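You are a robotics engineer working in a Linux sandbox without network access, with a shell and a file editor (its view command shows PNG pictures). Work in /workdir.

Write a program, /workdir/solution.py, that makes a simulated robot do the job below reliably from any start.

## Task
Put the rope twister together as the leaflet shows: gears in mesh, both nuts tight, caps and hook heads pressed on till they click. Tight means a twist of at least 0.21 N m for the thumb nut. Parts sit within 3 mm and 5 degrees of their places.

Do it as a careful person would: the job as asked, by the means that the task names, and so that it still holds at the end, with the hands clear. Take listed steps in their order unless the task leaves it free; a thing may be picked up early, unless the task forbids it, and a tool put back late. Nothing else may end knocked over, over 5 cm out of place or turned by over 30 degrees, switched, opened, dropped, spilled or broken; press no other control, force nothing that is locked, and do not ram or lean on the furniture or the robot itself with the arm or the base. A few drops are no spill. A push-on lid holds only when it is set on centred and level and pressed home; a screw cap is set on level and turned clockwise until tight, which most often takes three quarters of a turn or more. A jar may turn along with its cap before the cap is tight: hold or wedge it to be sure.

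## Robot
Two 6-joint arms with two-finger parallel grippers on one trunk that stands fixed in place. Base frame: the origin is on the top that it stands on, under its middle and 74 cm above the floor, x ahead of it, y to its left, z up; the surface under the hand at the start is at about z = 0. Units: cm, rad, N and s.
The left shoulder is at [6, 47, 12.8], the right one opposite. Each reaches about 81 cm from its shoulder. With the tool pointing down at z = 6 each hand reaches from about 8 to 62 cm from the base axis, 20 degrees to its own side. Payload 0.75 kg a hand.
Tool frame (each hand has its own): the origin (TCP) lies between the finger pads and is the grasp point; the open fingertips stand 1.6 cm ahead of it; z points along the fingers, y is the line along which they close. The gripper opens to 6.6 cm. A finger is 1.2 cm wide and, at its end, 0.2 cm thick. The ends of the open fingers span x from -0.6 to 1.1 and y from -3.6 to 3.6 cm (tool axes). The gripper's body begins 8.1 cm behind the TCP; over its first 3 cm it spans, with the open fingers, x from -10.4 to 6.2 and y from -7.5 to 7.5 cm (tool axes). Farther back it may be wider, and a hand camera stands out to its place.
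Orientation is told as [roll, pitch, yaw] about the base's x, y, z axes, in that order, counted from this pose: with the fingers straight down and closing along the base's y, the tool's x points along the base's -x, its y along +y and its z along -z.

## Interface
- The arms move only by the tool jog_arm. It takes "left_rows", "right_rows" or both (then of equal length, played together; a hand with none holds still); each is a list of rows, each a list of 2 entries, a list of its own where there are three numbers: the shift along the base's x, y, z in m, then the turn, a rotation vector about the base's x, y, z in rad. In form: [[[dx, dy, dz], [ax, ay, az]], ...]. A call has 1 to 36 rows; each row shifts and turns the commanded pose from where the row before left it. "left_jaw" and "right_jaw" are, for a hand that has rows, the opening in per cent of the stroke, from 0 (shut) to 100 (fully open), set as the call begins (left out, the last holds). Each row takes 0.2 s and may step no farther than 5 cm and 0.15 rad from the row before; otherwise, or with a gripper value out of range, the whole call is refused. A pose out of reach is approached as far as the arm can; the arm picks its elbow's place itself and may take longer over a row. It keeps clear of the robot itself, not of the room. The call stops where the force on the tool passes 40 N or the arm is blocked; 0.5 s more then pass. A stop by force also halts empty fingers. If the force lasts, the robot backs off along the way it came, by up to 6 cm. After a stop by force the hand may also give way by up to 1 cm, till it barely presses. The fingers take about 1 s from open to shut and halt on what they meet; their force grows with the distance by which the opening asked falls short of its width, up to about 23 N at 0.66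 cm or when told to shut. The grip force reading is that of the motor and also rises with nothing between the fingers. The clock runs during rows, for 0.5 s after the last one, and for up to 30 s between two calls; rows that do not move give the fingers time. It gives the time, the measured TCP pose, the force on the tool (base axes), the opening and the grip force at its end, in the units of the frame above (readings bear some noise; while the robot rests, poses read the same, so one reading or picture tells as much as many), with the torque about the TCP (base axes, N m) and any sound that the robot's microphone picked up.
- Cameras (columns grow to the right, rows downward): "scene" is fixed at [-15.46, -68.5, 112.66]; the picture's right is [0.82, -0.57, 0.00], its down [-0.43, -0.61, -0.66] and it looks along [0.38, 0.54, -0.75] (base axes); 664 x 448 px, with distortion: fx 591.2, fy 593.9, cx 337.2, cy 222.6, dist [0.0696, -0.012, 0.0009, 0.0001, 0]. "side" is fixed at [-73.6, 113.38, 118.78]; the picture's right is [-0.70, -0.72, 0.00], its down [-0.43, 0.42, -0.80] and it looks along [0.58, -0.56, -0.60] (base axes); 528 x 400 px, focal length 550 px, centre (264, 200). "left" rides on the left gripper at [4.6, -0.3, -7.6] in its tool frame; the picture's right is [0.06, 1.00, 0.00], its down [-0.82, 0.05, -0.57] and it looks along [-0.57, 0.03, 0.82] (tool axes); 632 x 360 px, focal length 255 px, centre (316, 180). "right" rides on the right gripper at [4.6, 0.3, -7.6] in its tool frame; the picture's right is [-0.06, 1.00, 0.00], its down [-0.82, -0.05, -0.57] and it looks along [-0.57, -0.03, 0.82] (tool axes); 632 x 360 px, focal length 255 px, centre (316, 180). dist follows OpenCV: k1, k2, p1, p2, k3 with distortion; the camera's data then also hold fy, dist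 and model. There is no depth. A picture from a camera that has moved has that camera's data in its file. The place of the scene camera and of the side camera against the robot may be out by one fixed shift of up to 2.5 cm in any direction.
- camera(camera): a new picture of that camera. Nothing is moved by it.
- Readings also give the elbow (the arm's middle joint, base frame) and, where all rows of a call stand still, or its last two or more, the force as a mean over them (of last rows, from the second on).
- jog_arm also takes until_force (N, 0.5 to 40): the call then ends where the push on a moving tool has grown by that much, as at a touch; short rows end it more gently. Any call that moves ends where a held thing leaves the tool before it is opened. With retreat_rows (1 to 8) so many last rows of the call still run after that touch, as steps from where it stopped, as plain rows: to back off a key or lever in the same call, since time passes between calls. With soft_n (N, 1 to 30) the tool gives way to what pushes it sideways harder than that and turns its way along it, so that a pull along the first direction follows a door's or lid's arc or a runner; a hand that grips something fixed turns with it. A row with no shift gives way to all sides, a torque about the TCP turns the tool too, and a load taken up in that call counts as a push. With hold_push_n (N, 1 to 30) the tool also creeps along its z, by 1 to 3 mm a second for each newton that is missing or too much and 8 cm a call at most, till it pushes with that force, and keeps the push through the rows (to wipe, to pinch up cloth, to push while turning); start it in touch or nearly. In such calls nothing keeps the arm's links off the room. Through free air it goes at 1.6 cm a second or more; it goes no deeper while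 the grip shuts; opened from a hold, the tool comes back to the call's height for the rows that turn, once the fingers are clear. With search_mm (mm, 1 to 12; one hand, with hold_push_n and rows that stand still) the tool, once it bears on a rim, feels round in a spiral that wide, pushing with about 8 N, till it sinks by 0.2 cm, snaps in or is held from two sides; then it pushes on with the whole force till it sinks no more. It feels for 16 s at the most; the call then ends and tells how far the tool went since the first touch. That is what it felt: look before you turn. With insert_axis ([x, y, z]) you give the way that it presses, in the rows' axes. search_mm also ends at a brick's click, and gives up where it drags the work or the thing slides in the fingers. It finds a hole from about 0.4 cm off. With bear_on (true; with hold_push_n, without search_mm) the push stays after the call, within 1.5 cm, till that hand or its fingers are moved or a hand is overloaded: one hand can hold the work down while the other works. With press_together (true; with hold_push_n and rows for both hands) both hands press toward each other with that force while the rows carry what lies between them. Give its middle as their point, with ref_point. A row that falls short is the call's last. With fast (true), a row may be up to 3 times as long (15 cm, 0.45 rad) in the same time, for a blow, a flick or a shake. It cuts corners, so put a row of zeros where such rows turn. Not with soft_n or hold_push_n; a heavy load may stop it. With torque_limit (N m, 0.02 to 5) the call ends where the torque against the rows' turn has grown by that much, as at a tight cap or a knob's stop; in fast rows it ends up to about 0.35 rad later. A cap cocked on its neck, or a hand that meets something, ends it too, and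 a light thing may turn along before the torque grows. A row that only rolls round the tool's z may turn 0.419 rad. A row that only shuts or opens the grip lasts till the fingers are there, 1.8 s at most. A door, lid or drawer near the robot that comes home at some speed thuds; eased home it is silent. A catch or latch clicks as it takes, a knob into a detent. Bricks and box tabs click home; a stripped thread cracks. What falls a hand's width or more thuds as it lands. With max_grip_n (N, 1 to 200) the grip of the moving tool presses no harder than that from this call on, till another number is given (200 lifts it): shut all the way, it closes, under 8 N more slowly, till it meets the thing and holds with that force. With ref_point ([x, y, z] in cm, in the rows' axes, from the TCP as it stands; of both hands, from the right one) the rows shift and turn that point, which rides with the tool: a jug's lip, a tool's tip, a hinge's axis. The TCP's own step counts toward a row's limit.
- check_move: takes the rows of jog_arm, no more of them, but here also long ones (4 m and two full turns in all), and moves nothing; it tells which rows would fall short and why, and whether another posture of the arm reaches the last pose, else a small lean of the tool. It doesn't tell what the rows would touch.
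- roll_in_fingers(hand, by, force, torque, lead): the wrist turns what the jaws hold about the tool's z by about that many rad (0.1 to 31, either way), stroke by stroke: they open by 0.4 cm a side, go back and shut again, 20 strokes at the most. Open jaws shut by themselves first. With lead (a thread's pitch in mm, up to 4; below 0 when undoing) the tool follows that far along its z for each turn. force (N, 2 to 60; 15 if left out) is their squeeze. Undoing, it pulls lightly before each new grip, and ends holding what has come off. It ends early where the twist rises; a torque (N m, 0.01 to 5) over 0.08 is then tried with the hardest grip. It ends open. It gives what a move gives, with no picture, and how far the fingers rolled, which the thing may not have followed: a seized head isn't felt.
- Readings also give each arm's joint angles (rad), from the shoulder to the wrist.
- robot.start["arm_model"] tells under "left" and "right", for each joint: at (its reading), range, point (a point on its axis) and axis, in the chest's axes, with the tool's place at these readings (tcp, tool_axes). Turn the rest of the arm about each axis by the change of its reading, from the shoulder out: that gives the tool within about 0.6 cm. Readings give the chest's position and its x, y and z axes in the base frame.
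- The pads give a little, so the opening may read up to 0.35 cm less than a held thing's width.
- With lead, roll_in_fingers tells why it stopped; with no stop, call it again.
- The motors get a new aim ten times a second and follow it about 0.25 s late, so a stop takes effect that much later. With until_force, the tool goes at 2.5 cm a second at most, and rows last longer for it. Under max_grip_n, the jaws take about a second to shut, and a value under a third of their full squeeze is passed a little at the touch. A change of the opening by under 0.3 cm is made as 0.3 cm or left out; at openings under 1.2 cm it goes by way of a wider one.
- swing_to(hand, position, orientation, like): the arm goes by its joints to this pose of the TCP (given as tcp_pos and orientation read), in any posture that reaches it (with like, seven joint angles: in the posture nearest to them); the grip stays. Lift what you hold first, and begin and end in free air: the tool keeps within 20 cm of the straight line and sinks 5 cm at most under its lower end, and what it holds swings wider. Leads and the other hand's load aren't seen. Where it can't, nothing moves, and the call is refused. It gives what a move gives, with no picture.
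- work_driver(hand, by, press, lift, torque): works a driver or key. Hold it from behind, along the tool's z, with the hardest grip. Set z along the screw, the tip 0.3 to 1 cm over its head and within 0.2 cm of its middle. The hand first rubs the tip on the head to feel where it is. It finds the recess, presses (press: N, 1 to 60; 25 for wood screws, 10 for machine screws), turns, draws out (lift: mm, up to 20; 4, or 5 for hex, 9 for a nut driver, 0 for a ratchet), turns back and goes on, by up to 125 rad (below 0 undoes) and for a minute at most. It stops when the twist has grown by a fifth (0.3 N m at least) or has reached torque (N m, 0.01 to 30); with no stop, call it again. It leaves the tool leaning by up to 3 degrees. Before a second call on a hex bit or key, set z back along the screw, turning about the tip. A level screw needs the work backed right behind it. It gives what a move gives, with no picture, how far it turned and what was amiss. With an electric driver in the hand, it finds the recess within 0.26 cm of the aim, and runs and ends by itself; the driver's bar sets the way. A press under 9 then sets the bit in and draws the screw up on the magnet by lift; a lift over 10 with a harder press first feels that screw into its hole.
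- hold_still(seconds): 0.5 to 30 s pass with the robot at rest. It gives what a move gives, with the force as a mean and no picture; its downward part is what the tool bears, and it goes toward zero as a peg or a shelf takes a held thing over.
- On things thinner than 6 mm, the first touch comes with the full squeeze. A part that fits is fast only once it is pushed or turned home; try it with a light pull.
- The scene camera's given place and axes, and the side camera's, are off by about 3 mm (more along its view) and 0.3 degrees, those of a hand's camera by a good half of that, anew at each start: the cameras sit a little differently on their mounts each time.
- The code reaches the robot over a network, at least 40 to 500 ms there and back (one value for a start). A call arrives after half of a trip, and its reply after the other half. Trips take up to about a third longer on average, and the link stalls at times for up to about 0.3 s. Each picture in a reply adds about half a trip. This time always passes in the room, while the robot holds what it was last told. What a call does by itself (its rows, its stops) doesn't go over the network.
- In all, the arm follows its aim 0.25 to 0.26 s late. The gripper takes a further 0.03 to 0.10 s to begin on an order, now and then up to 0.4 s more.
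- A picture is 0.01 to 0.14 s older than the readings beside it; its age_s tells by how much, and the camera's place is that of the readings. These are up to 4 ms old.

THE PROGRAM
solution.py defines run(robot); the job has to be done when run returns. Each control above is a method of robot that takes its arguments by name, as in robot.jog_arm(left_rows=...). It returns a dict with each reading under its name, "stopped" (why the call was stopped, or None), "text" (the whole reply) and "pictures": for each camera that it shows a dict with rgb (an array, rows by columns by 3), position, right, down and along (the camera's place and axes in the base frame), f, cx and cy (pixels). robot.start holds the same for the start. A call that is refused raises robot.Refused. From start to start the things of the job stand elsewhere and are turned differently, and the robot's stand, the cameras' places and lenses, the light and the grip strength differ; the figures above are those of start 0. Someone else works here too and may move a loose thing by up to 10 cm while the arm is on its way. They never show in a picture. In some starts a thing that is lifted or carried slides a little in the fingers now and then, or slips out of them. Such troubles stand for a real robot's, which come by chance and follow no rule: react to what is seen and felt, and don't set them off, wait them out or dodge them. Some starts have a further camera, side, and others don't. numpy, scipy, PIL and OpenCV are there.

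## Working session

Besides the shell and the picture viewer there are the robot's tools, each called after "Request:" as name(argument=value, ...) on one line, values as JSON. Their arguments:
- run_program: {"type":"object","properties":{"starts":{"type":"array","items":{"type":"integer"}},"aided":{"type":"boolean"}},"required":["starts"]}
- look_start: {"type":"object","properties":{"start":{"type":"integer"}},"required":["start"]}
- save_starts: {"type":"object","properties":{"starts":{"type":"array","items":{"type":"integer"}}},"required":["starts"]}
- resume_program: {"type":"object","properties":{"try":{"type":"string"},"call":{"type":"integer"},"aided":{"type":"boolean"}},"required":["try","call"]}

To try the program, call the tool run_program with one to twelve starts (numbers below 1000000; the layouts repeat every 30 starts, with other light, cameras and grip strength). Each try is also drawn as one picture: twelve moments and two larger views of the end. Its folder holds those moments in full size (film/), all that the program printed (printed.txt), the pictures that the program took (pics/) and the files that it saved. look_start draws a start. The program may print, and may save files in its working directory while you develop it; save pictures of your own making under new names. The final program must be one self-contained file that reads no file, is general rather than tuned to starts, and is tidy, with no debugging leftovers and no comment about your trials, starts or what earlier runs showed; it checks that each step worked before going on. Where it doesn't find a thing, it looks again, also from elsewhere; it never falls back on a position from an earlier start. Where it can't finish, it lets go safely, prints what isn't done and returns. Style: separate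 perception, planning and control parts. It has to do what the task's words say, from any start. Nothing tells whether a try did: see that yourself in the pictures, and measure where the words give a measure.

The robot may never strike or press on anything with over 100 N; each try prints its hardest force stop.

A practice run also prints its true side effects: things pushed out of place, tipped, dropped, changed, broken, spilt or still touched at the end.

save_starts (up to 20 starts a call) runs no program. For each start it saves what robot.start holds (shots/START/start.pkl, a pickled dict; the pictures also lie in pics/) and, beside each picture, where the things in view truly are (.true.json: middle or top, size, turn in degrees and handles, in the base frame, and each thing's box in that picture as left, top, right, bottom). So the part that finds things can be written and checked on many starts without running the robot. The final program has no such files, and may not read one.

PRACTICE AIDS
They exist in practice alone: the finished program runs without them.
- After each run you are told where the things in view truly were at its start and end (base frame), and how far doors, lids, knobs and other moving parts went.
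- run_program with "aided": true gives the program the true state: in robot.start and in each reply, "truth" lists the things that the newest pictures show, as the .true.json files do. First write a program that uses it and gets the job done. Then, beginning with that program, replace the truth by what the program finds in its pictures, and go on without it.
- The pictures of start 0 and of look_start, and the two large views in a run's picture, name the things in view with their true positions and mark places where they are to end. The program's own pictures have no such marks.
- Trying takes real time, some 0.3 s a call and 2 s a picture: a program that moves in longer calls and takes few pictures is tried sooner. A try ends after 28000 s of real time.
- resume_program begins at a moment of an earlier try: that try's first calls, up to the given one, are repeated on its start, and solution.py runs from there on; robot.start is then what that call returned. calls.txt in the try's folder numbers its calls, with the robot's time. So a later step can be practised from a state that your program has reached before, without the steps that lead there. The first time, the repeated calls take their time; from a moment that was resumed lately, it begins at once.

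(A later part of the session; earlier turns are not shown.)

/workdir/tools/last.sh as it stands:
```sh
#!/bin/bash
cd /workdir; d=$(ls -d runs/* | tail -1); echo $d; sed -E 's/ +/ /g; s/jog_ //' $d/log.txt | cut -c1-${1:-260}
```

```bash
cd /workdir && tools/last.sh 260 | grep -v '^#'
```

```text
runs/018_start0
 at mm [-0.197 -0.085 7.004 -2.417 2.992 0.285]
J6 -2.793 M 0.0 F [-4.7, 5.7, 3.5] op 2.81 [-0.15 0.07 2.52] [ 2. 0. -5. -2. -5. -7.] 
J6 2.839 M 0.0 F [0.4, -0.6, 1.5] op 4.31 [-0.24 -0.17 2.27] [ -2. -10. 2. -6. -8. 11.] 
[('centr', 3.5, -44.0), ('thumb', 5.7, 130.0)]
J6 -2.791 M 0.02 F [3.4, -3.3, -0.6] op 2.73 [0.07 0. 1.87] [ 1. -22. -2. -4. 6. -9.] 
J6 2.834 M -0.05 F [2.2, -1.6, 1.0] op 4.33 [-0.14 0. 2.05] [ -2. -21. 3. -6. -10. 16.] 
[('centr', 3.5, -44.0), ('thumb', 5.6, 172.0)]
J6 -2.798 M 0.06 F [2.8, -3.4, 0.2] op 2.76 [-0.04 0.06 1.93] [ 0. -27. -5. -7. 3. -2.] 
J6 2.831 M -0.04 F [1.9, -2.9, -0.3] op 4.26 [-0.09 0.03 2.18] [ -1. -27. 4. -8. -12. 19.] 
[('centr', 3.5, -44.0), ('thumb', 5.5, -154.0)]
J6 -2.789 M 0.05 F [-0.8, 1.1, -2.9] op 2.81 [-0.05 0.05 2.08] [ -0. -26. -7. -7. 4. -11.] 
J6 2.832 M -0.02 F [2.6, -2.1, 0.1] op 4.31 [-0.11 0.07 2.31] [ -1. -25. -1. -7. -9. 18.] 
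[('centr', 3.5, -44.0), ('thumb', 5.4, -117.0)]
J6 -2.795 M 0.02 F [-1.5, 0.5, 0.1] op 2.81 [-0.05 0.04 2.22] [ -1. -25. -4. -7. -4. -5.] 
J6 2.838 M 0.01 F [-3.4, 2.3, -2.6] op 4.31 [-0.1 0.03 2.28] [ -3. -25. -2. -3. -9. 12.] 
[('centr', 3.5, -44.0), ('thumb', 5.3, -79.0)]
J6 -2.794 M 0.07 F [-1.5, 2.0, 0.1] op 2.74 [-0.01 0.04 2.25] [ -1. -22. -7. -6. -2. -6.] 
J6 2.836 M 0.0 F [-1.8, 1.6, -1.3] op 4.34 [-0.01 0.03 2.42] [ -0. -22. -1. -7. -11. 14.] 
[('centr', 3.5, -44.0), ('thumb', 5.1, -40.0)]
J6 -2.794 M 0.04 F [-4.8, 3.9, -1.8] op 2.74 [0.1 0.02 2.28] [ 1. -16. -7. -6. 0. -6.] 
J6 2.838 M -0.04 F [-0.4, 0.3, 1.4] op 4.34 [ 0.04 -0.09 2.49] [ -2. -16. 0. -5. -10. 12.] 
[('centr', 3.5, -44.0), ('thumb', 5.0, -5.0)]
J6 0.964 M -0.12 F [-3.6, 2.1, -0.4] op 2.74 [-0.25 -0.05 2.44] [0. 0. 0. 0. 0. 0.] stopped in row 14 (left hand): the torque grew by the amount asked; the commanded pose is now the measured one
== checkpoint 393 real 89 cpu 1
J6 0.967 M 0.17 F [1.7, -2.2, 2.4] op 2.74 [-0.26 -0.06 2.44] [ -0. 0. -0. 0. 0. -33.] 
J6 0.935 M 0.26 F [0.8, -1.0, 2.2] op 2.74 [-0.25 -0.05 2.44] [ 2. -0. -0. -5. -0. -31.] 
J6 0.91 M 0.31 F [0.0, -1.2, 2.8] op 2.74 [-0.27 -0.03 2.43] [ 2. 0. -0. -4. -1. -36.] 
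J6 0.879 M 0.28 F [-4.0, 2.1, 0.6] op 2.74 [-0.28 -0.04 2.43] [ 2. 0. -1. -4. -1. -35.] 
J6 0.849 M 0.3 F [-3.9, 2.3, 1.1] op 2.74 [-0.3 -0.04 2.43] [ 2. 0. -1. -5. -1. -36.] 
J6 0.817 M 0.34 F [-2.4, 2.6, 1.2] op 2.74 [-0.33 -0.04 2.43] [ 3. 0. -1. -10. -2. -33.] 
J6 0.787 M 0.28 F [-2.9, 2.3, 0.0] op 2.74 [-0.36 -0.04 2.43] [ 3. 0. -1. -10. -4. -33.] 
J6 0.742 M 0.1 F [-7.0, 5.6, -1.6] op 2.72 [-0.4 0.01 2.44] [ 3. -0. -0. -9. -8. -19.] 
rise [ 0.108 -0.147 5.625 0.004 0.01 0.015]
placed [-2.63 4.56 2.30] yaw 110.8 tilt 0.9 0.95
== checkpoint 405 real 105 cpu 1
real 105 cpu 1
```

```bash
cd /workdir; ls -la . src tools; wc -l src/*.py tools/*.py
```

```text
.:
total 48
drwxr-xr-x  9 agent agent 4096 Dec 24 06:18 .
drwxr-xr-x 22 root  root  4096 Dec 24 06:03 ..
drwxr-xr-x  2 agent agent 4096 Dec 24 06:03 pics
drwxr-xr-x 20 agent agent 4096 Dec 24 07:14 runs
drwxr-xr-x 32 agent agent 4096 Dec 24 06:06 shots
-rw-r--r--  1 agent agent 1218 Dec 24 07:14 solution.py
drwxr-xr-x  2 agent agent 4096 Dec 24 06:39 src
drwxr-xr-x  3 agent agent 4096 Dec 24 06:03 start0
drwxr-xr-x  2 agent agent 4096 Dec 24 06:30 tmp
drwxr-xr-x  3 agent agent 4096 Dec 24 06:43 tools

src:
total 68
drwxr-xr-x 2 agent agent  4096 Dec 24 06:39 .
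drwxr-xr-x 9 agent agent  4096 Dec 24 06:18 ..
-rw-r--r-- 1 agent agent  2241 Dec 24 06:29 a_geometry.py
-rw-r--r-- 1 agent agent  9742 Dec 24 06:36 b_models.py
-rw-r--r-- 1 agent agent 10771 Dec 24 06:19 c_edges.py
-rw-r--r-- 1 agent agent  9543 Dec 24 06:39 d_arm_model.py
-rw-r--r-- 1 agent agent  4285 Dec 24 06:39 e_bench.py
-rw-r--r-- 1 agent agent  1750 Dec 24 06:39 h_plan.py
-rw-r--r-- 1 agent agent  6525 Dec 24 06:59 m_arm.py

tools:
total 80
drwxr-xr-x 3 agent agent 4096 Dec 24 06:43 .
drwxr-xr-x 9 agent agent 4096 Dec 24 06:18 ..
drwxr-xr-x 2 agent agent 4096 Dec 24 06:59 __pycache__
-rw-r--r-- 1 agent agent 4279 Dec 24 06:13 ba_plate.py
-rw-r--r-- 1 agent agent 1869 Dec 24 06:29 calib.py
-rw-r--r-- 1 agent agent  307 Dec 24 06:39 core.py
-rw-r--r-- 1 agent agent 1705 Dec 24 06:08 dev.py
-rw-r--r-- 1 agent agent 2183 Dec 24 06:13 ed.py
-rw-r--r-- 1 agent agent 4314 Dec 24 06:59 exp.py
-rw-r--r-- 1 agent agent 3164 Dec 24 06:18 fingers.py
-rw-r--r-- 1 agent agent 3936 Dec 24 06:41 harness.py
-rw-r--r-- 1 agent agent 2578 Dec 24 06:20 ident.py
-rw-r--r-- 1 agent agent 2651 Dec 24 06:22 ident2.py
-rw-r--r-- 1 agent agent 2858 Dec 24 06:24 ident3.py
-rw-r--r-- 1 agent agent 1492 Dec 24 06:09 kin.py
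-rwxr-xr-x 1 agent agent  123 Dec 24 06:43 last.sh
-rw-r--r-- 1 agent agent  756 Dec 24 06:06 mont.py
-rw-r--r-- 1 agent agent 3801 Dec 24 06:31 shapefit.py
   84 src/a_geometry.py
  202 src/b_models.py
  204 src/c_edges.py
  175 src/d_arm_model.py
   86 src/e_bench.py
   41 src/h_plan.py
  137 src/m_arm.py
   64 tools/ba_plate.py
   30 tools/calib.py
    7 tools/core.py
   32 tools/dev.py
   41 tools/ed.py
   55 tools/exp.py
   50 tools/fingers.py
   67 tools/harness.py
   41 tools/ident.py
   31 tools/ident2.py
   40 tools/ident3.py
   37 tools/kin.py
   18 tools/mont.py
   48 tools/shapefit.py
 1490 total
```

```bash
cd /workdir; cat src/a_geometry.py src/b_models.py src/c_edges.py
```

```text
"""Assembles the rope twister with the two arms, guided by the hand cameras.

Lengths are in cm, angles in rad, and poses are 4 x 4 matrices. The file has five parts:
geometry, the models of the things, perception, planning and control.
"""
from dataclasses import dataclass, field
from functools import cached_property

import cv2
import numpy as np
from scipy.spatial.transform import Rotation

# ======================================================================================
# Geometry
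# ======================================================================================

UP = np.array([0.0, 0.0, 1.0])
FINGERS_DOWN = np.diag([-1.0, 1.0, -1.0])


def norm(v):
    return float(np.linalg.norm(v))


def unit(v):
    return v / np.maximum(np.linalg.norm(v, axis=-1, keepdims=True), 1e-12)


def wrap(angle, period=2 * np.pi):
    return (angle + period / 2) % period - period / 2


def polar(radius, angle):
    return np.stack([radius * np.cos(angle), radius * np.sin(angle)], axis=-1)


def turn(vector):
    """The rotation matrix of a rotation vector."""
    return cv2.Rodrigues(np.asarray(vector, float))[0]


def turn_vector(matrix):
    return Rotation.from_matrix(matrix).as_rotvec()


def pose(rotation, position):
    out = np.eye(4)
    out[:3, :3], out[:3, 3] = rotation, position
    return out


def inverse(frame):
    return pose(frame[:3, :3].T, -frame[:3, :3].T @ frame[:3, 3])


def nudge(step):
    """The pose of a shift followed by a rotation vector."""
    return pose(turn(step[3:6]), step[:3])


def upright(x, y, z=0.0, yaw=0.0):
    return pose(turn(UP * yaw), (x, y, z))


def yaw_of(frame):
    return float(np.arctan2(frame[1, 0], frame[0, 0]))


def tilt_of(frame):
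    return float(np.arccos(np.clip(frame[2, 2], -1, 1)))


def apply(frame, points):
    return np.asarray(points, float) @ frame[:3, :3].T + frame[:3, 3]


def difference(goal, frame):
    """The shift and the rotation vector, in the outer axes, from a frame to a goal."""
    return np.r_[goal[:3, 3] - frame[:3, 3], turn_vector(goal[:3, :3] @ frame[:3, :3].T)]


def jacobian(function, x, step=1e-5):
    value = function(x)
    return value, np.stack([(function(x + step * e) - value) / step for e in np.eye(len(x))], axis=1)


# ======================================================================================
# Models of the things
# ======================================================================================

class Prism:
    """An upright solid: a flat outline between two heights."""

    GRID = 0.04

    def __init__(self, outline, low, high, colour, spacing=0.15, rims=(True, True)):
        self.low, self.high, self.colour, self.rims = low, high, colour, rims
        self.outline = np.asarray(outline, float)
        self.points, self.tangents = self._resample(spacing)
        self.corner = self.outline.min(axis=0) - 0.6
        size = np.ceil((self.outline.max(axis=0) + 0.6 - self.corner) / self.GRID).astype(int)
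        mask = np.zeros(size[::-1], np.uint8)
        cv2.fillPoly(mask, [np.round((self.outline - self.corner) / self.GRID * 16).astype(np.int32)], 1, shift=4)
        self.field = self.GRID * (cv2.distanceTransform(1 - mask, cv2.DIST_L2, 5)
                                  - cv2.distanceTransform(mask, cv2.DIST_L2, 5))

    def _resample(self, spacing):
        closed = np.vstack([self.outline, self.outline[:1]])
        run = np.r_[0, np.cumsum(np.linalg.norm(np.diff(closed, axis=0), axis=1))]
        count = int(run[-1] / spacing)
        at = (np.arange(count) + 0.5) * run[-1] / count

        def point(s):
            return np.stack([np.interp(s % run[-1], run, c) for c in closed.T], axis=1)
        chord = point(at + 0.4 * spacing) - point(at - 0.4 * spacing)
        straight = np.linalg.norm(chord, axis=1) > 0.76 * spacing
        return point(at)[straight], unit(chord[straight])

    def distance(self, xy):
        """The signed distance from the outline, negative inside."""
        cell = (xy - self.corner) / self.GRID
        held = np.clip(cell, 0, np.array(self.field.shape[::-1]) - 1)
        index = np.rint(held).astype(int)
        return self.field[index[..., 1], index[..., 0]] + self.GRID * np.linalg.norm(cell - held, axis=-1)

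    def gap(self, start, end):
        """How near the flat segments from start to end come to the outline."""
        share = np.linspace(0, 1, 10)[:, None, None]
        return self.distance(start + share * (end - start)).min(axis=0)

    def edges(self, eye):
        """Points and tangents of the edges that face the eye."""
        outward = np.c_[self.tangents[:, 1], -self.tangents[:, 0]]
        facing = np.sum(outward * (eye[:2] - self.points), axis=1) > 0
        keep = [facing & self.rims[0], np.full(len(facing), self.rims[1])]
        points = [np.c_[self.points[k], np.full(k.sum(), z)] for k, z in zip(keep, (self.low, self.high))]
        return np.vstack(points), np.vstack([np.c_[self.tangents[k], np.zeros(k.sum())] for k in keep])


class Drum(Prism):
    """An upright cylinder; its top rim may be chamfered."""

    def __init__(self, radius, low, high, colour, centre=(0, 0), rims=(True, True), chamfer=0.0):
        self.low, self.high, self.colour, self.rims = low, high, colour, rims
        self.radius, self.centre, self.chamfer = radius, np.array(centre, float), chamfer
        angles = np.linspace(0, 2 * np.pi, max(14, int(radius * 42)), endpoint=False)
        self.outline = self.points = self.centre + polar(radius, angles)
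        self.tangents = polar(1.0, angles + np.pi / 2)

    def distance(self, xy):
        return np.linalg.norm(xy - self.centre, axis=-1) - self.radius

    def gap(self, start, end):
        run = end - start
        share = np.sum((self.centre - start) * run, axis=1) / np.maximum(np.sum(run * run, axis=1), 1e-12)
        return self.distance(start + np.clip(share, 0, 1)[:, None] * run)

    def edges(self, eye):
        points, tangents = super().edges(eye)
        away = eye[:2] - self.centre
        top = points[:, 2] == self.high
        if self.chamfer:
            radial = unit(points[top, :2] - self.centre)
            steep = (eye[2] - self.high) + radial @ away - self.radius > 0
            points[top, 2] -= self.chamfer * steep
            points[top, :2] -= self.chamfer * radial * ~steep[:, None]
        length = self.high - self.chamfer - self.low
        if norm(away) > 2 * self.radius and length > 0.3:
            heights = self.low + np.arange(0.12, length - 0.08, 0.18)
            for side in (-1, 1):
                angle = np.arctan2(away[1], away[0]) + side * np.arccos(self.radius / norm(away))
                flank = np.tile(self.centre + polar(self.radius, angle), (len(heights), 1))
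                points = np.vstack([points, np.c_[flank, heights]])
                tangents = np.vstack([tangents, np.tile(UP * side, (len(heights), 1))])
        return points, tangents


class Shape:
    """A thing made of upright solids, with round marks (bores, screw heads) on their tops."""

    def __init__(self, solids, marks=()):
        self.solids = solids
        self.marks = [Drum(r, z, z, None, (x, y), rims=(False, True)) for x, y, z, r in marks]
        self.radius = max(np.linalg.norm(s.outline, axis=1).max() for s in solids)
        self.height = max(s.high for s in solids)

    def hides(self, points, eye, margin):
        """Which of the points lie behind this shape, grown by the margin, as seen from the eye."""
        hidden = np.zeros(len(points), bool)
        ray = eye - points
        rise = np.where(np.abs(ray[:, 2]) < 1e-6, 1e-6, ray[:, 2])
        for solid in self.solids:
            ends = np.array([[solid.low - margin], [solid.high + margin]])
            first, last = np.clip(np.sort((ends - points[:, 2]) / rise, axis=0), 0, 1)
            near = np.flatnonzero((last > first) & ~hidden)
            if len(near):
                start, run = points[near, :2], ray[near, :2]
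                hidden[near] = solid.gap(start + first[near, None] * run, start + last[near, None] * run) < margin
        return hidden

    def edges(self, eye):
        """Points, tangents and feature numbers of the edges that the eye sees."""
        found = [feature.edges(eye) for feature in self.solids + self.marks]
        points, tangents = np.vstack([f[0] for f in found]), np.vstack([f[1] for f in found])
        feature = np.repeat(np.arange(len(found)), [len(f[0]) for f in found])
        seen = ~self.hides(points, eye, -0.07)
        return points[seen], tangents[seen], feature[seen]


BASE_TOP = 1.6
PIN_CIRCLE = 5.2
CRANK_AXLE = np.array([6.8, 0.0])
SHORT_PINS = polar(PIN_CIRCLE, np.radians([60, 180, 300]))
STUDS = polar(PIN_CIRCLE, np.radians([120, 240]))
AXLE_HEIGHT, PIN_HEIGHT, STUD_HEIGHT = 4.4, 1.1, 3.3
BASE_OUTLINE = np.array([[-8.5, -8], [12.5, -8], [12.5, 8], [-8.5, 8]])

BASE = Shape(
    [Prism(BASE_OUTLINE, -BASE_TOP, 0, "wood", spacing=0.3)]
    + [Drum(0.4, 0, AXLE_HEIGHT, "steel", c, chamfer=0.1) for c in ((0, 0), CRANK_AXLE)]
    + [Drum(0.25, 0, PIN_HEIGHT, "steel", c, chamfer=0.1) for c in SHORT_PINS]
    + [Drum(0.38, 0, STUD_HEIGHT, "steel", c, chamfer=0.08) for c in STUDS],
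    [(x, y, 0.0, 0.43) for x in (-7.25, 11.25) for y in (-6.75, 6.75)])


def toothed(count, tip, root_width):
    """The outline of a gear of module 0.4, with a tooth on its x axis."""
    pitch = 0.2 * count
    flank = np.array([[np.sqrt((pitch - 0.5) ** 2 - root_width ** 2), root_width], [pitch, 0.255], [tip, 0.07]])
    tooth = np.vstack([flank * (1, -1), flank[::-1]])
    return np.vstack([tooth @ turn(UP * 2 * np.pi * k / count)[:2, :2].T for k in range(count)])


def lobed(count, radius, depth):
    angles = np.linspace(0, 2 * np.pi, 80, endpoint=False)
    return polar(radius + depth * np.cos(count * angles), angles)


def ring_sector(inner, outer, half_angle):
    angles = np.linspace(-half_angle, half_angle, 90)
    return np.vstack([polar(outer, angles), polar(inner, angles[::-1])])


@dataclass(frozen=True)
class Kind:
    """A kind of part. It looks the same after a turn by its period (0: after any turn).

    The fingers close on it over its width, with their tips at the grip point."""
    name: str
    count: int
    shape: Shape
    period: float
    width: float
    grip: tuple


CENTRE_GEAR = Kind("centre gear", 1, Shape(
    [Prism(toothed(18, 3.93, 0.31), 0, 1.0, "green"), Drum(1.19, 1.0, 3.35, "green", chamfer=0.06)],
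    [(0, 0, 3.35, 0.42)]), 2 * np.pi / 18, 2.4, (0, 0, 1.45))
SMALL_GEAR = Kind("small gear", 3, Shape(
    [Prism(toothed(8, 1.95, 0.24), 0, 1.0, "gold", spacing=0.1), Drum(0.6, 1.0, 4.0, "beige", chamfer=0.15)]),
    2 * np.pi / 8, 1.2, (0, 0, 1.6))
CRANK_GEAR = Kind("crank gear", 1, Shape(
    [Prism(toothed(16, 3.53, 0.31), 0, 1.0, "red"), Drum(1.14, 1.0, 3.35, "red", chamfer=0.05),
     Prism([[0.8, -0.73], [4.15, -0.73], [4.15, 0.73], [0.8, 0.73]], 2.45, 3.28, "red"),
     Drum(0.84, 3.28, 6.35, "beige", (3.42, 0), chamfer=0.3)],
    [(0, 0, 3.35, 0.43)]), 2 * np.pi, 2.3, (0, 0, 1.45))
SPACER = Kind("spacer", 2, Shape([Drum(0.89, 0, 1.3, "white")], [(0, 0, 1.3, 0.44)]), 0, 1.8, (0, 0, 0.3))
HORSESHOE = Kind("horseshoe plate", 1, Shape(
    [Prism(ring_sector(3.7, 6.7, 2.375), 0, 1.0, "brown", spacing=0.25)],
    [(*polar(PIN_CIRCLE, k * np.pi / 3), 1.0, 0.44 if k % 2 else 0.635) for k in range(-2, 3)]),
    2 * np.pi, 3.0, (PIN_CIRCLE, 0, 0.25))
NUT = Kind("thumb nut", 2, Shape(
    [Prism(lobed(5, 1.29, 0.135), 0.5, 1.8, "gold", spacing=0.12), Drum(0.9, 0, 0.5, "gold", rims=(True, False))],
    [(0, 0, 1.8, 0.38)]), 2 * np.pi / 5, 2.7, (0, 0, 0.45))
CAP = Kind("axle cap", 2, Shape([Drum(0.87, 0, 1.48, "black")]), 0, 1.8, (0, 0, 0.3))
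HOOK = Kind("hook head", 3, Shape([Drum(0.97, 0, 2.1, "beige", chamfer=0.05)]), 0, 2.0, (0, 0, 0.45))
KINDS = (CENTRE_GEAR, SMALL_GEAR, CRANK_GEAR, SPACER, HORSESHOE, NUT, CAP, HOOK)

FINGERTIP = np.array([0.39, 0.0, 1.63])


@dataclass(eq=False)
class Thing:
    kind: Kind
    pose: np.ndarray


# ======================================================================================
# Perception: pictures and edge fitting
# ======================================================================================

NOMINAL_MOUNT = {"left": nudge([4.66, -0.275, -7.593, -0.4901, -0.4619, 1.4597]),
                 "right": nudge([4.645, 0.28, -7.62, -0.4687, -0.4981, 1.5744])}
FINGER_EDGES = np.array([[[0.60, -0.007, 1.625], [-0.05, -0.007, 1.625]],
                         [[-0.24, 0.012, 1.445], [-2.18, 0.555, -3.887]],
                         [[0.824, 0.243, 1.543], [1.424, 1.543, -1.436]]])
FINGER_HULLS = (np.array([[1.0, 0, 1.63], [-0.17, 0, 1.63], [-2.9, 0.76, -5.9], [-2.9, 9, -5.9], [1.85, 2.45, -3.5]]),
                np.array([[2.93, 0.6, -4.69], [2.93, 9, -4.69], [-2.9, 9, -5.9], [-2.9, 0.76, -5.9]]))
PIXEL_NOISE = 0.45


def on_fingers(points, opening):
    """Points of one shut finger, placed on both fingers at an opening."""
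    return [(points + [0, opening / 2, 0]) * [1, side, 1] for side in (-1, 1)]


class Picture:
    """A hand camera's picture with its lens and the readings that go with it."""

    def __init__(self, data, opening):
        self.rgb, self.opening = data["rgb"], opening
        self.smooth = cv2.GaussianBlur(self.rgb.astype(np.float32), (0, 0), 0.6)
        self.given_lens = self.lens = np.array([data["f"], data["cx"] - 0.5, data["cy"] - 0.5, 0.0])
        axes = Rotation.from_matrix(np.array([data["right"], data["down"], data["along"]]).T).as_matrix()
        self.given_pose = self.pose = pose(axes, data["position"])
        self.open = np.ones(self.rgb.shape[:2], bool)

    def project(self, points, lens=None):
        """The pixels of points given in the camera's frame."""
        focal, cx, cy, bend = self.lens if lens is None else lens
        flat = points[:, :2] / np.maximum(points[:, 2:], 0.3)
        spread = np.minimum(np.sum(flat * flat, axis=1, keepdims=True), 3)
        return focal * flat * (1 + bend * spread) + (cx, cy)

    def pixels(self, points):
        return self.project(apply(inverse(self.pose), points))

    def on_level(self, pixels, height):
        """Where the rays through the pixels meet a level plane."""
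        flat = (np.asarray(pixels, float) - self.lens[1:3]) / self.lens[0]
        flat = flat / (1 + self.lens[3] * np.sum(flat * flat, axis=1, keepdims=True))
        rays = np.c_[flat, np.ones(len(flat))] @ self.pose[:3, :3].T
        return self.pose[:3, 3] + rays * (height - self.pose[2, 3]) / np.minimum(rays[:, 2:], -1e-3)

    def cover_fingers(self, mount):
        mask = np.zeros(self.open.shape, np.uint8)
        for hull in FINGER_HULLS:
            for points in on_fingers(hull, self.opening):
                cv2.fillPoly(mask, [np.rint(self.project(apply(inverse(mount), points))).astype(np.int32)], 1)
        self.open = cv2.dilate(mask, cv2.getStructuringElement(cv2.MORPH_ELLIPSE, (7, 7))) == 0

    def shows(self, pixels, border=3):
        rows, columns = self.open.shape
        inside = np.all((pixels >= border) & (pixels <= (columns - 1 - border, rows - 1 - border)), axis=1)
        index = np.rint(np.clip(pixels, 0, (columns - 1, rows - 1))).astype(int)
        return inside & self.open[index[:, 1], index[:, 0]]

    def sample(self, pixels, image=None):
        grid = pixels.astype(np.float32)
        return cv2.remap(self.smooth if image is None else image, grid[..., 0], grid[..., 1],
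                         cv2.INTER_CUBIC, borderMode=cv2.BORDER_REPLICATE)

    @cached_property
    def edge_maps(self):
        """For each of eight directions, how much each pixel looks like an edge across it."""
        dx, dy = (cv2.Sobel(self.smooth, cv2.CV_32F, *order, scale=1 / 8) for order in ((1, 0), (0, 1)))
        xx, xy, yy = (np.einsum("ijk,ijk->ij", a, b) for a, b in ((dx, dx), (dx, dy), (dy, dy)))
        slopes = [np.sqrt(np.maximum(c * c * xx + 2 * c * s * xy + s * s * yy, 0))
                  for c, s in polar(1.0, np.arange(8) * np.pi / 8).tolist()]
        maps = [np.maximum(slopes[k] - slopes[k - 4] - 1.5, 0) for k in range(8)]
        return np.stack([m / (m + 8) * self.open for m in maps])

    def find_edges(self, pixels, normals, reach):
        """The offset and the strength of the most likely colour edge along each normal."""
        steps = np.arange(-reach - 1, reach + 1.01, 0.5)
        line = pixels[:, None] + steps[:, None] * normals[:, None]
        along = np.c_[-normals[:, 1], normals[:, 0]][:, None]
        profile = sum(self.sample(line + k * along) for k in (-0.8, 0, 0.8)) / 3
        slope = np.linalg.norm(profile[:, 2:] - profile[:, :-2], axis=2)
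        before, here, after = slope[:, :-2], slope[:, 1:-1], slope[:, 2:]
        merit = np.where((here >= before) & (here > after), here * np.exp(-0.75 * (steps[2:-2] / reach) ** 2), 0)
        best = np.arange(len(pixels)), merit.argmax(axis=1)
        bend = np.minimum(before[best] - 2 * here[best] + after[best], -1e-6)
        offset = steps[2:-2][best[1]] + 0.5 * np.clip(0.5 * (before[best] - after[best]) / bend, -0.5, 0.5)
        return offset, np.where(merit[best] > 0, here[best], 0)


@dataclass
class Matches:
    """Model edge points and the picture's edges that were found near them."""
    points: np.ndarray
    pixels: np.ndarray
    normals: np.ndarray
    weights: np.ndarray
    feature: np.ndarray
    expected: np.ndarray

    def misfit(self, picture, to_camera, lens=None):
        return np.sum((picture.project(apply(to_camera, self.points), lens) - self.pixels) * self.normals, axis=1)


def visible_edges(picture, shape, to_camera, blockers=()):
    """Points, pixels, normals, feature numbers and scale (pixels per cm) of a shape's edges in view.

    Blockers are pairs of a shape and its pose in the camera's frame."""
    points, tangents, feature = shape.edges(inverse(to_camera)[:3, 3])
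    seen_from = apply(to_camera, points)
    pixels = picture.project(seen_from)
    keep = picture.shows(pixels) & (seen_from[:, 2] > 2)
    for other, placed in blockers:
        local = inverse(placed)
        keep[keep] = ~other.hides(apply(local, seen_from[keep]), local[:3, 3], 0.09)
    points, pixels = points[keep], pixels[keep]
    run = (picture.project(apply(to_camera, points + 0.01 * tangents[keep])) - pixels) / 0.01
    return points, pixels, unit(np.c_[run[:, 1], -run[:, 0]]), feature[keep], np.linalg.norm(run, axis=1)


def match(picture, shape, to_camera, reach, blockers=()):
    points, pixels, normals, feature, scale = visible_edges(picture, shape, to_camera, blockers)
    expected = np.minimum(scale / 14, 1)
    if not len(points):
        return Matches(points, pixels, normals, expected, feature, expected)
    offset, strength = picture.find_edges(pixels, normals, reach)
    weights = expected * np.clip((strength - 3) / 9, 0, 1)
    return Matches(points, pixels + offset[:, None] * normals, normals, weights, feature, expected)


def sweep(picture, shape, poses, reach, slack=1, blockers=()):
    """Slides each trial pose (in the camera's frame) over the picture by up to reach pixels.

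    Returns the scores and the slid poses, best first. Slack is the misfit in pixels that goes unpunished."""
    kernel = np.ones((2 * slack + 1,) * 2, np.uint8)
    maps = np.pad([cv2.blur(cv2.dilate(m, kernel), (3, 3)) if slack else m for m in picture.edge_maps],
                  ((0, 0), (reach, reach), (reach, reach)))
    steps = np.arange(-(reach // max(slack, 1)), reach // max(slack, 1) + 1) * max(slack, 1)
    shifts = np.stack(np.meshgrid(steps, steps), axis=-1).reshape(-1, 2)
    trials = []
    for to_camera in poses:
        points, pixels, normals, _, scale = visible_edges(picture, shape, to_camera, blockers)
        if len(points) < 8:
            continue
        weights = np.minimum(scale / 14, 1)
        direction = np.rint(np.arctan2(normals[:, 1], normals[:, 0]) / (np.pi / 8)).astype(int) % 8
        cell = np.rint(pixels).astype(int) + reach
        index = np.ravel_multi_index((direction, cell[:, 1], cell[:, 0]), maps.shape)
        scores = maps.ravel()[index + (shifts @ (1, maps.shape[2]))[:, None]] @ weights / (weights.sum() + 5)
        middle = apply(to_camera, points).mean(axis=0)
        aim = middle / middle[2] + np.r_[shifts[scores.argmax()] / picture.lens[0], 0]
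        trials.append((float(scores.max()), pose(turn(np.cross(unit(middle), unit(aim))), np.zeros(3)) @ to_camera))
    return sorted(trials, key=lambda trial: -trial[0])


@dataclass
class Fit:
    """The outcome of an edge fit; support is the share of the expected edges that were found."""
    x: np.ndarray
    information: np.ndarray
    support: float
    amount: float
    matches: list


def fit_edges(views, start, spread, reaches, centre=None):
    """Finds the parameters that lay shapes over their pictures.

    A view is (picture, shape, placing, blockers); placing maps the parameters to the shape's
    pose in the camera's frame. The parameters are drawn to the centre (zero) within their spread."""
    x = np.array(start, float)
    centre = np.zeros(len(x)) if centre is None else centre
    prior = np.diag(np.asarray(spread, float) ** -2)
    for reach in reaches:
        found = [match(picture, shape, placing(x), reach, blockers) for picture, shape, placing, blockers in views]
        weights = np.concatenate([m.weights for m in found])

        def misfit(values):
            return np.concatenate([m.misfit(view[0], view[2](values)) for m, view in zip(found, views)])
        errors, slopes = jacobian(misfit, x)
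        step, scale = np.zeros(len(x)), max(reach / 4, PIXEL_NOISE)
        for widening in (3, 1.5, 1, 1, 1):
            trust = weights / (1 + ((errors + slopes @ step) / (scale * widening)) ** 2) / scale ** 2
            information = slopes.T @ (slopes * trust[:, None])
            step = -np.linalg.solve(information + prior, slopes.T @ (trust * errors) + prior @ (x - centre))
        x = x + step
    amount = float(np.sum(weights * (np.abs(errors + slopes @ step) < 1)))
    return Fit(x, information, amount / max(sum(m.expected.sum() for m in found), 1e-6), amount, found)


class Fingers:
    """The straight edges of both fingers at an opening, as a shape for the edge fit."""

    def __init__(self, opening):
        share = [np.linspace(0, 1, count)[:, None] for count in (8, 36, 24)]
        points = np.vstack([a + s * (b - a) for (a, b), s in zip(FINGER_EDGES, share)])
        tangents = np.vstack([np.tile(unit(b - a), (len(s), 1)) for (a, b), s in zip(FINGER_EDGES, share)])
        self.points = np.vstack(on_fingers(points, opening))
        self.tangents = np.vstack(on_fingers(tangents, 0))

    def edges(self, eye):
        return self.points, self.tangents, np.zeros(len(self.points), int)
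```

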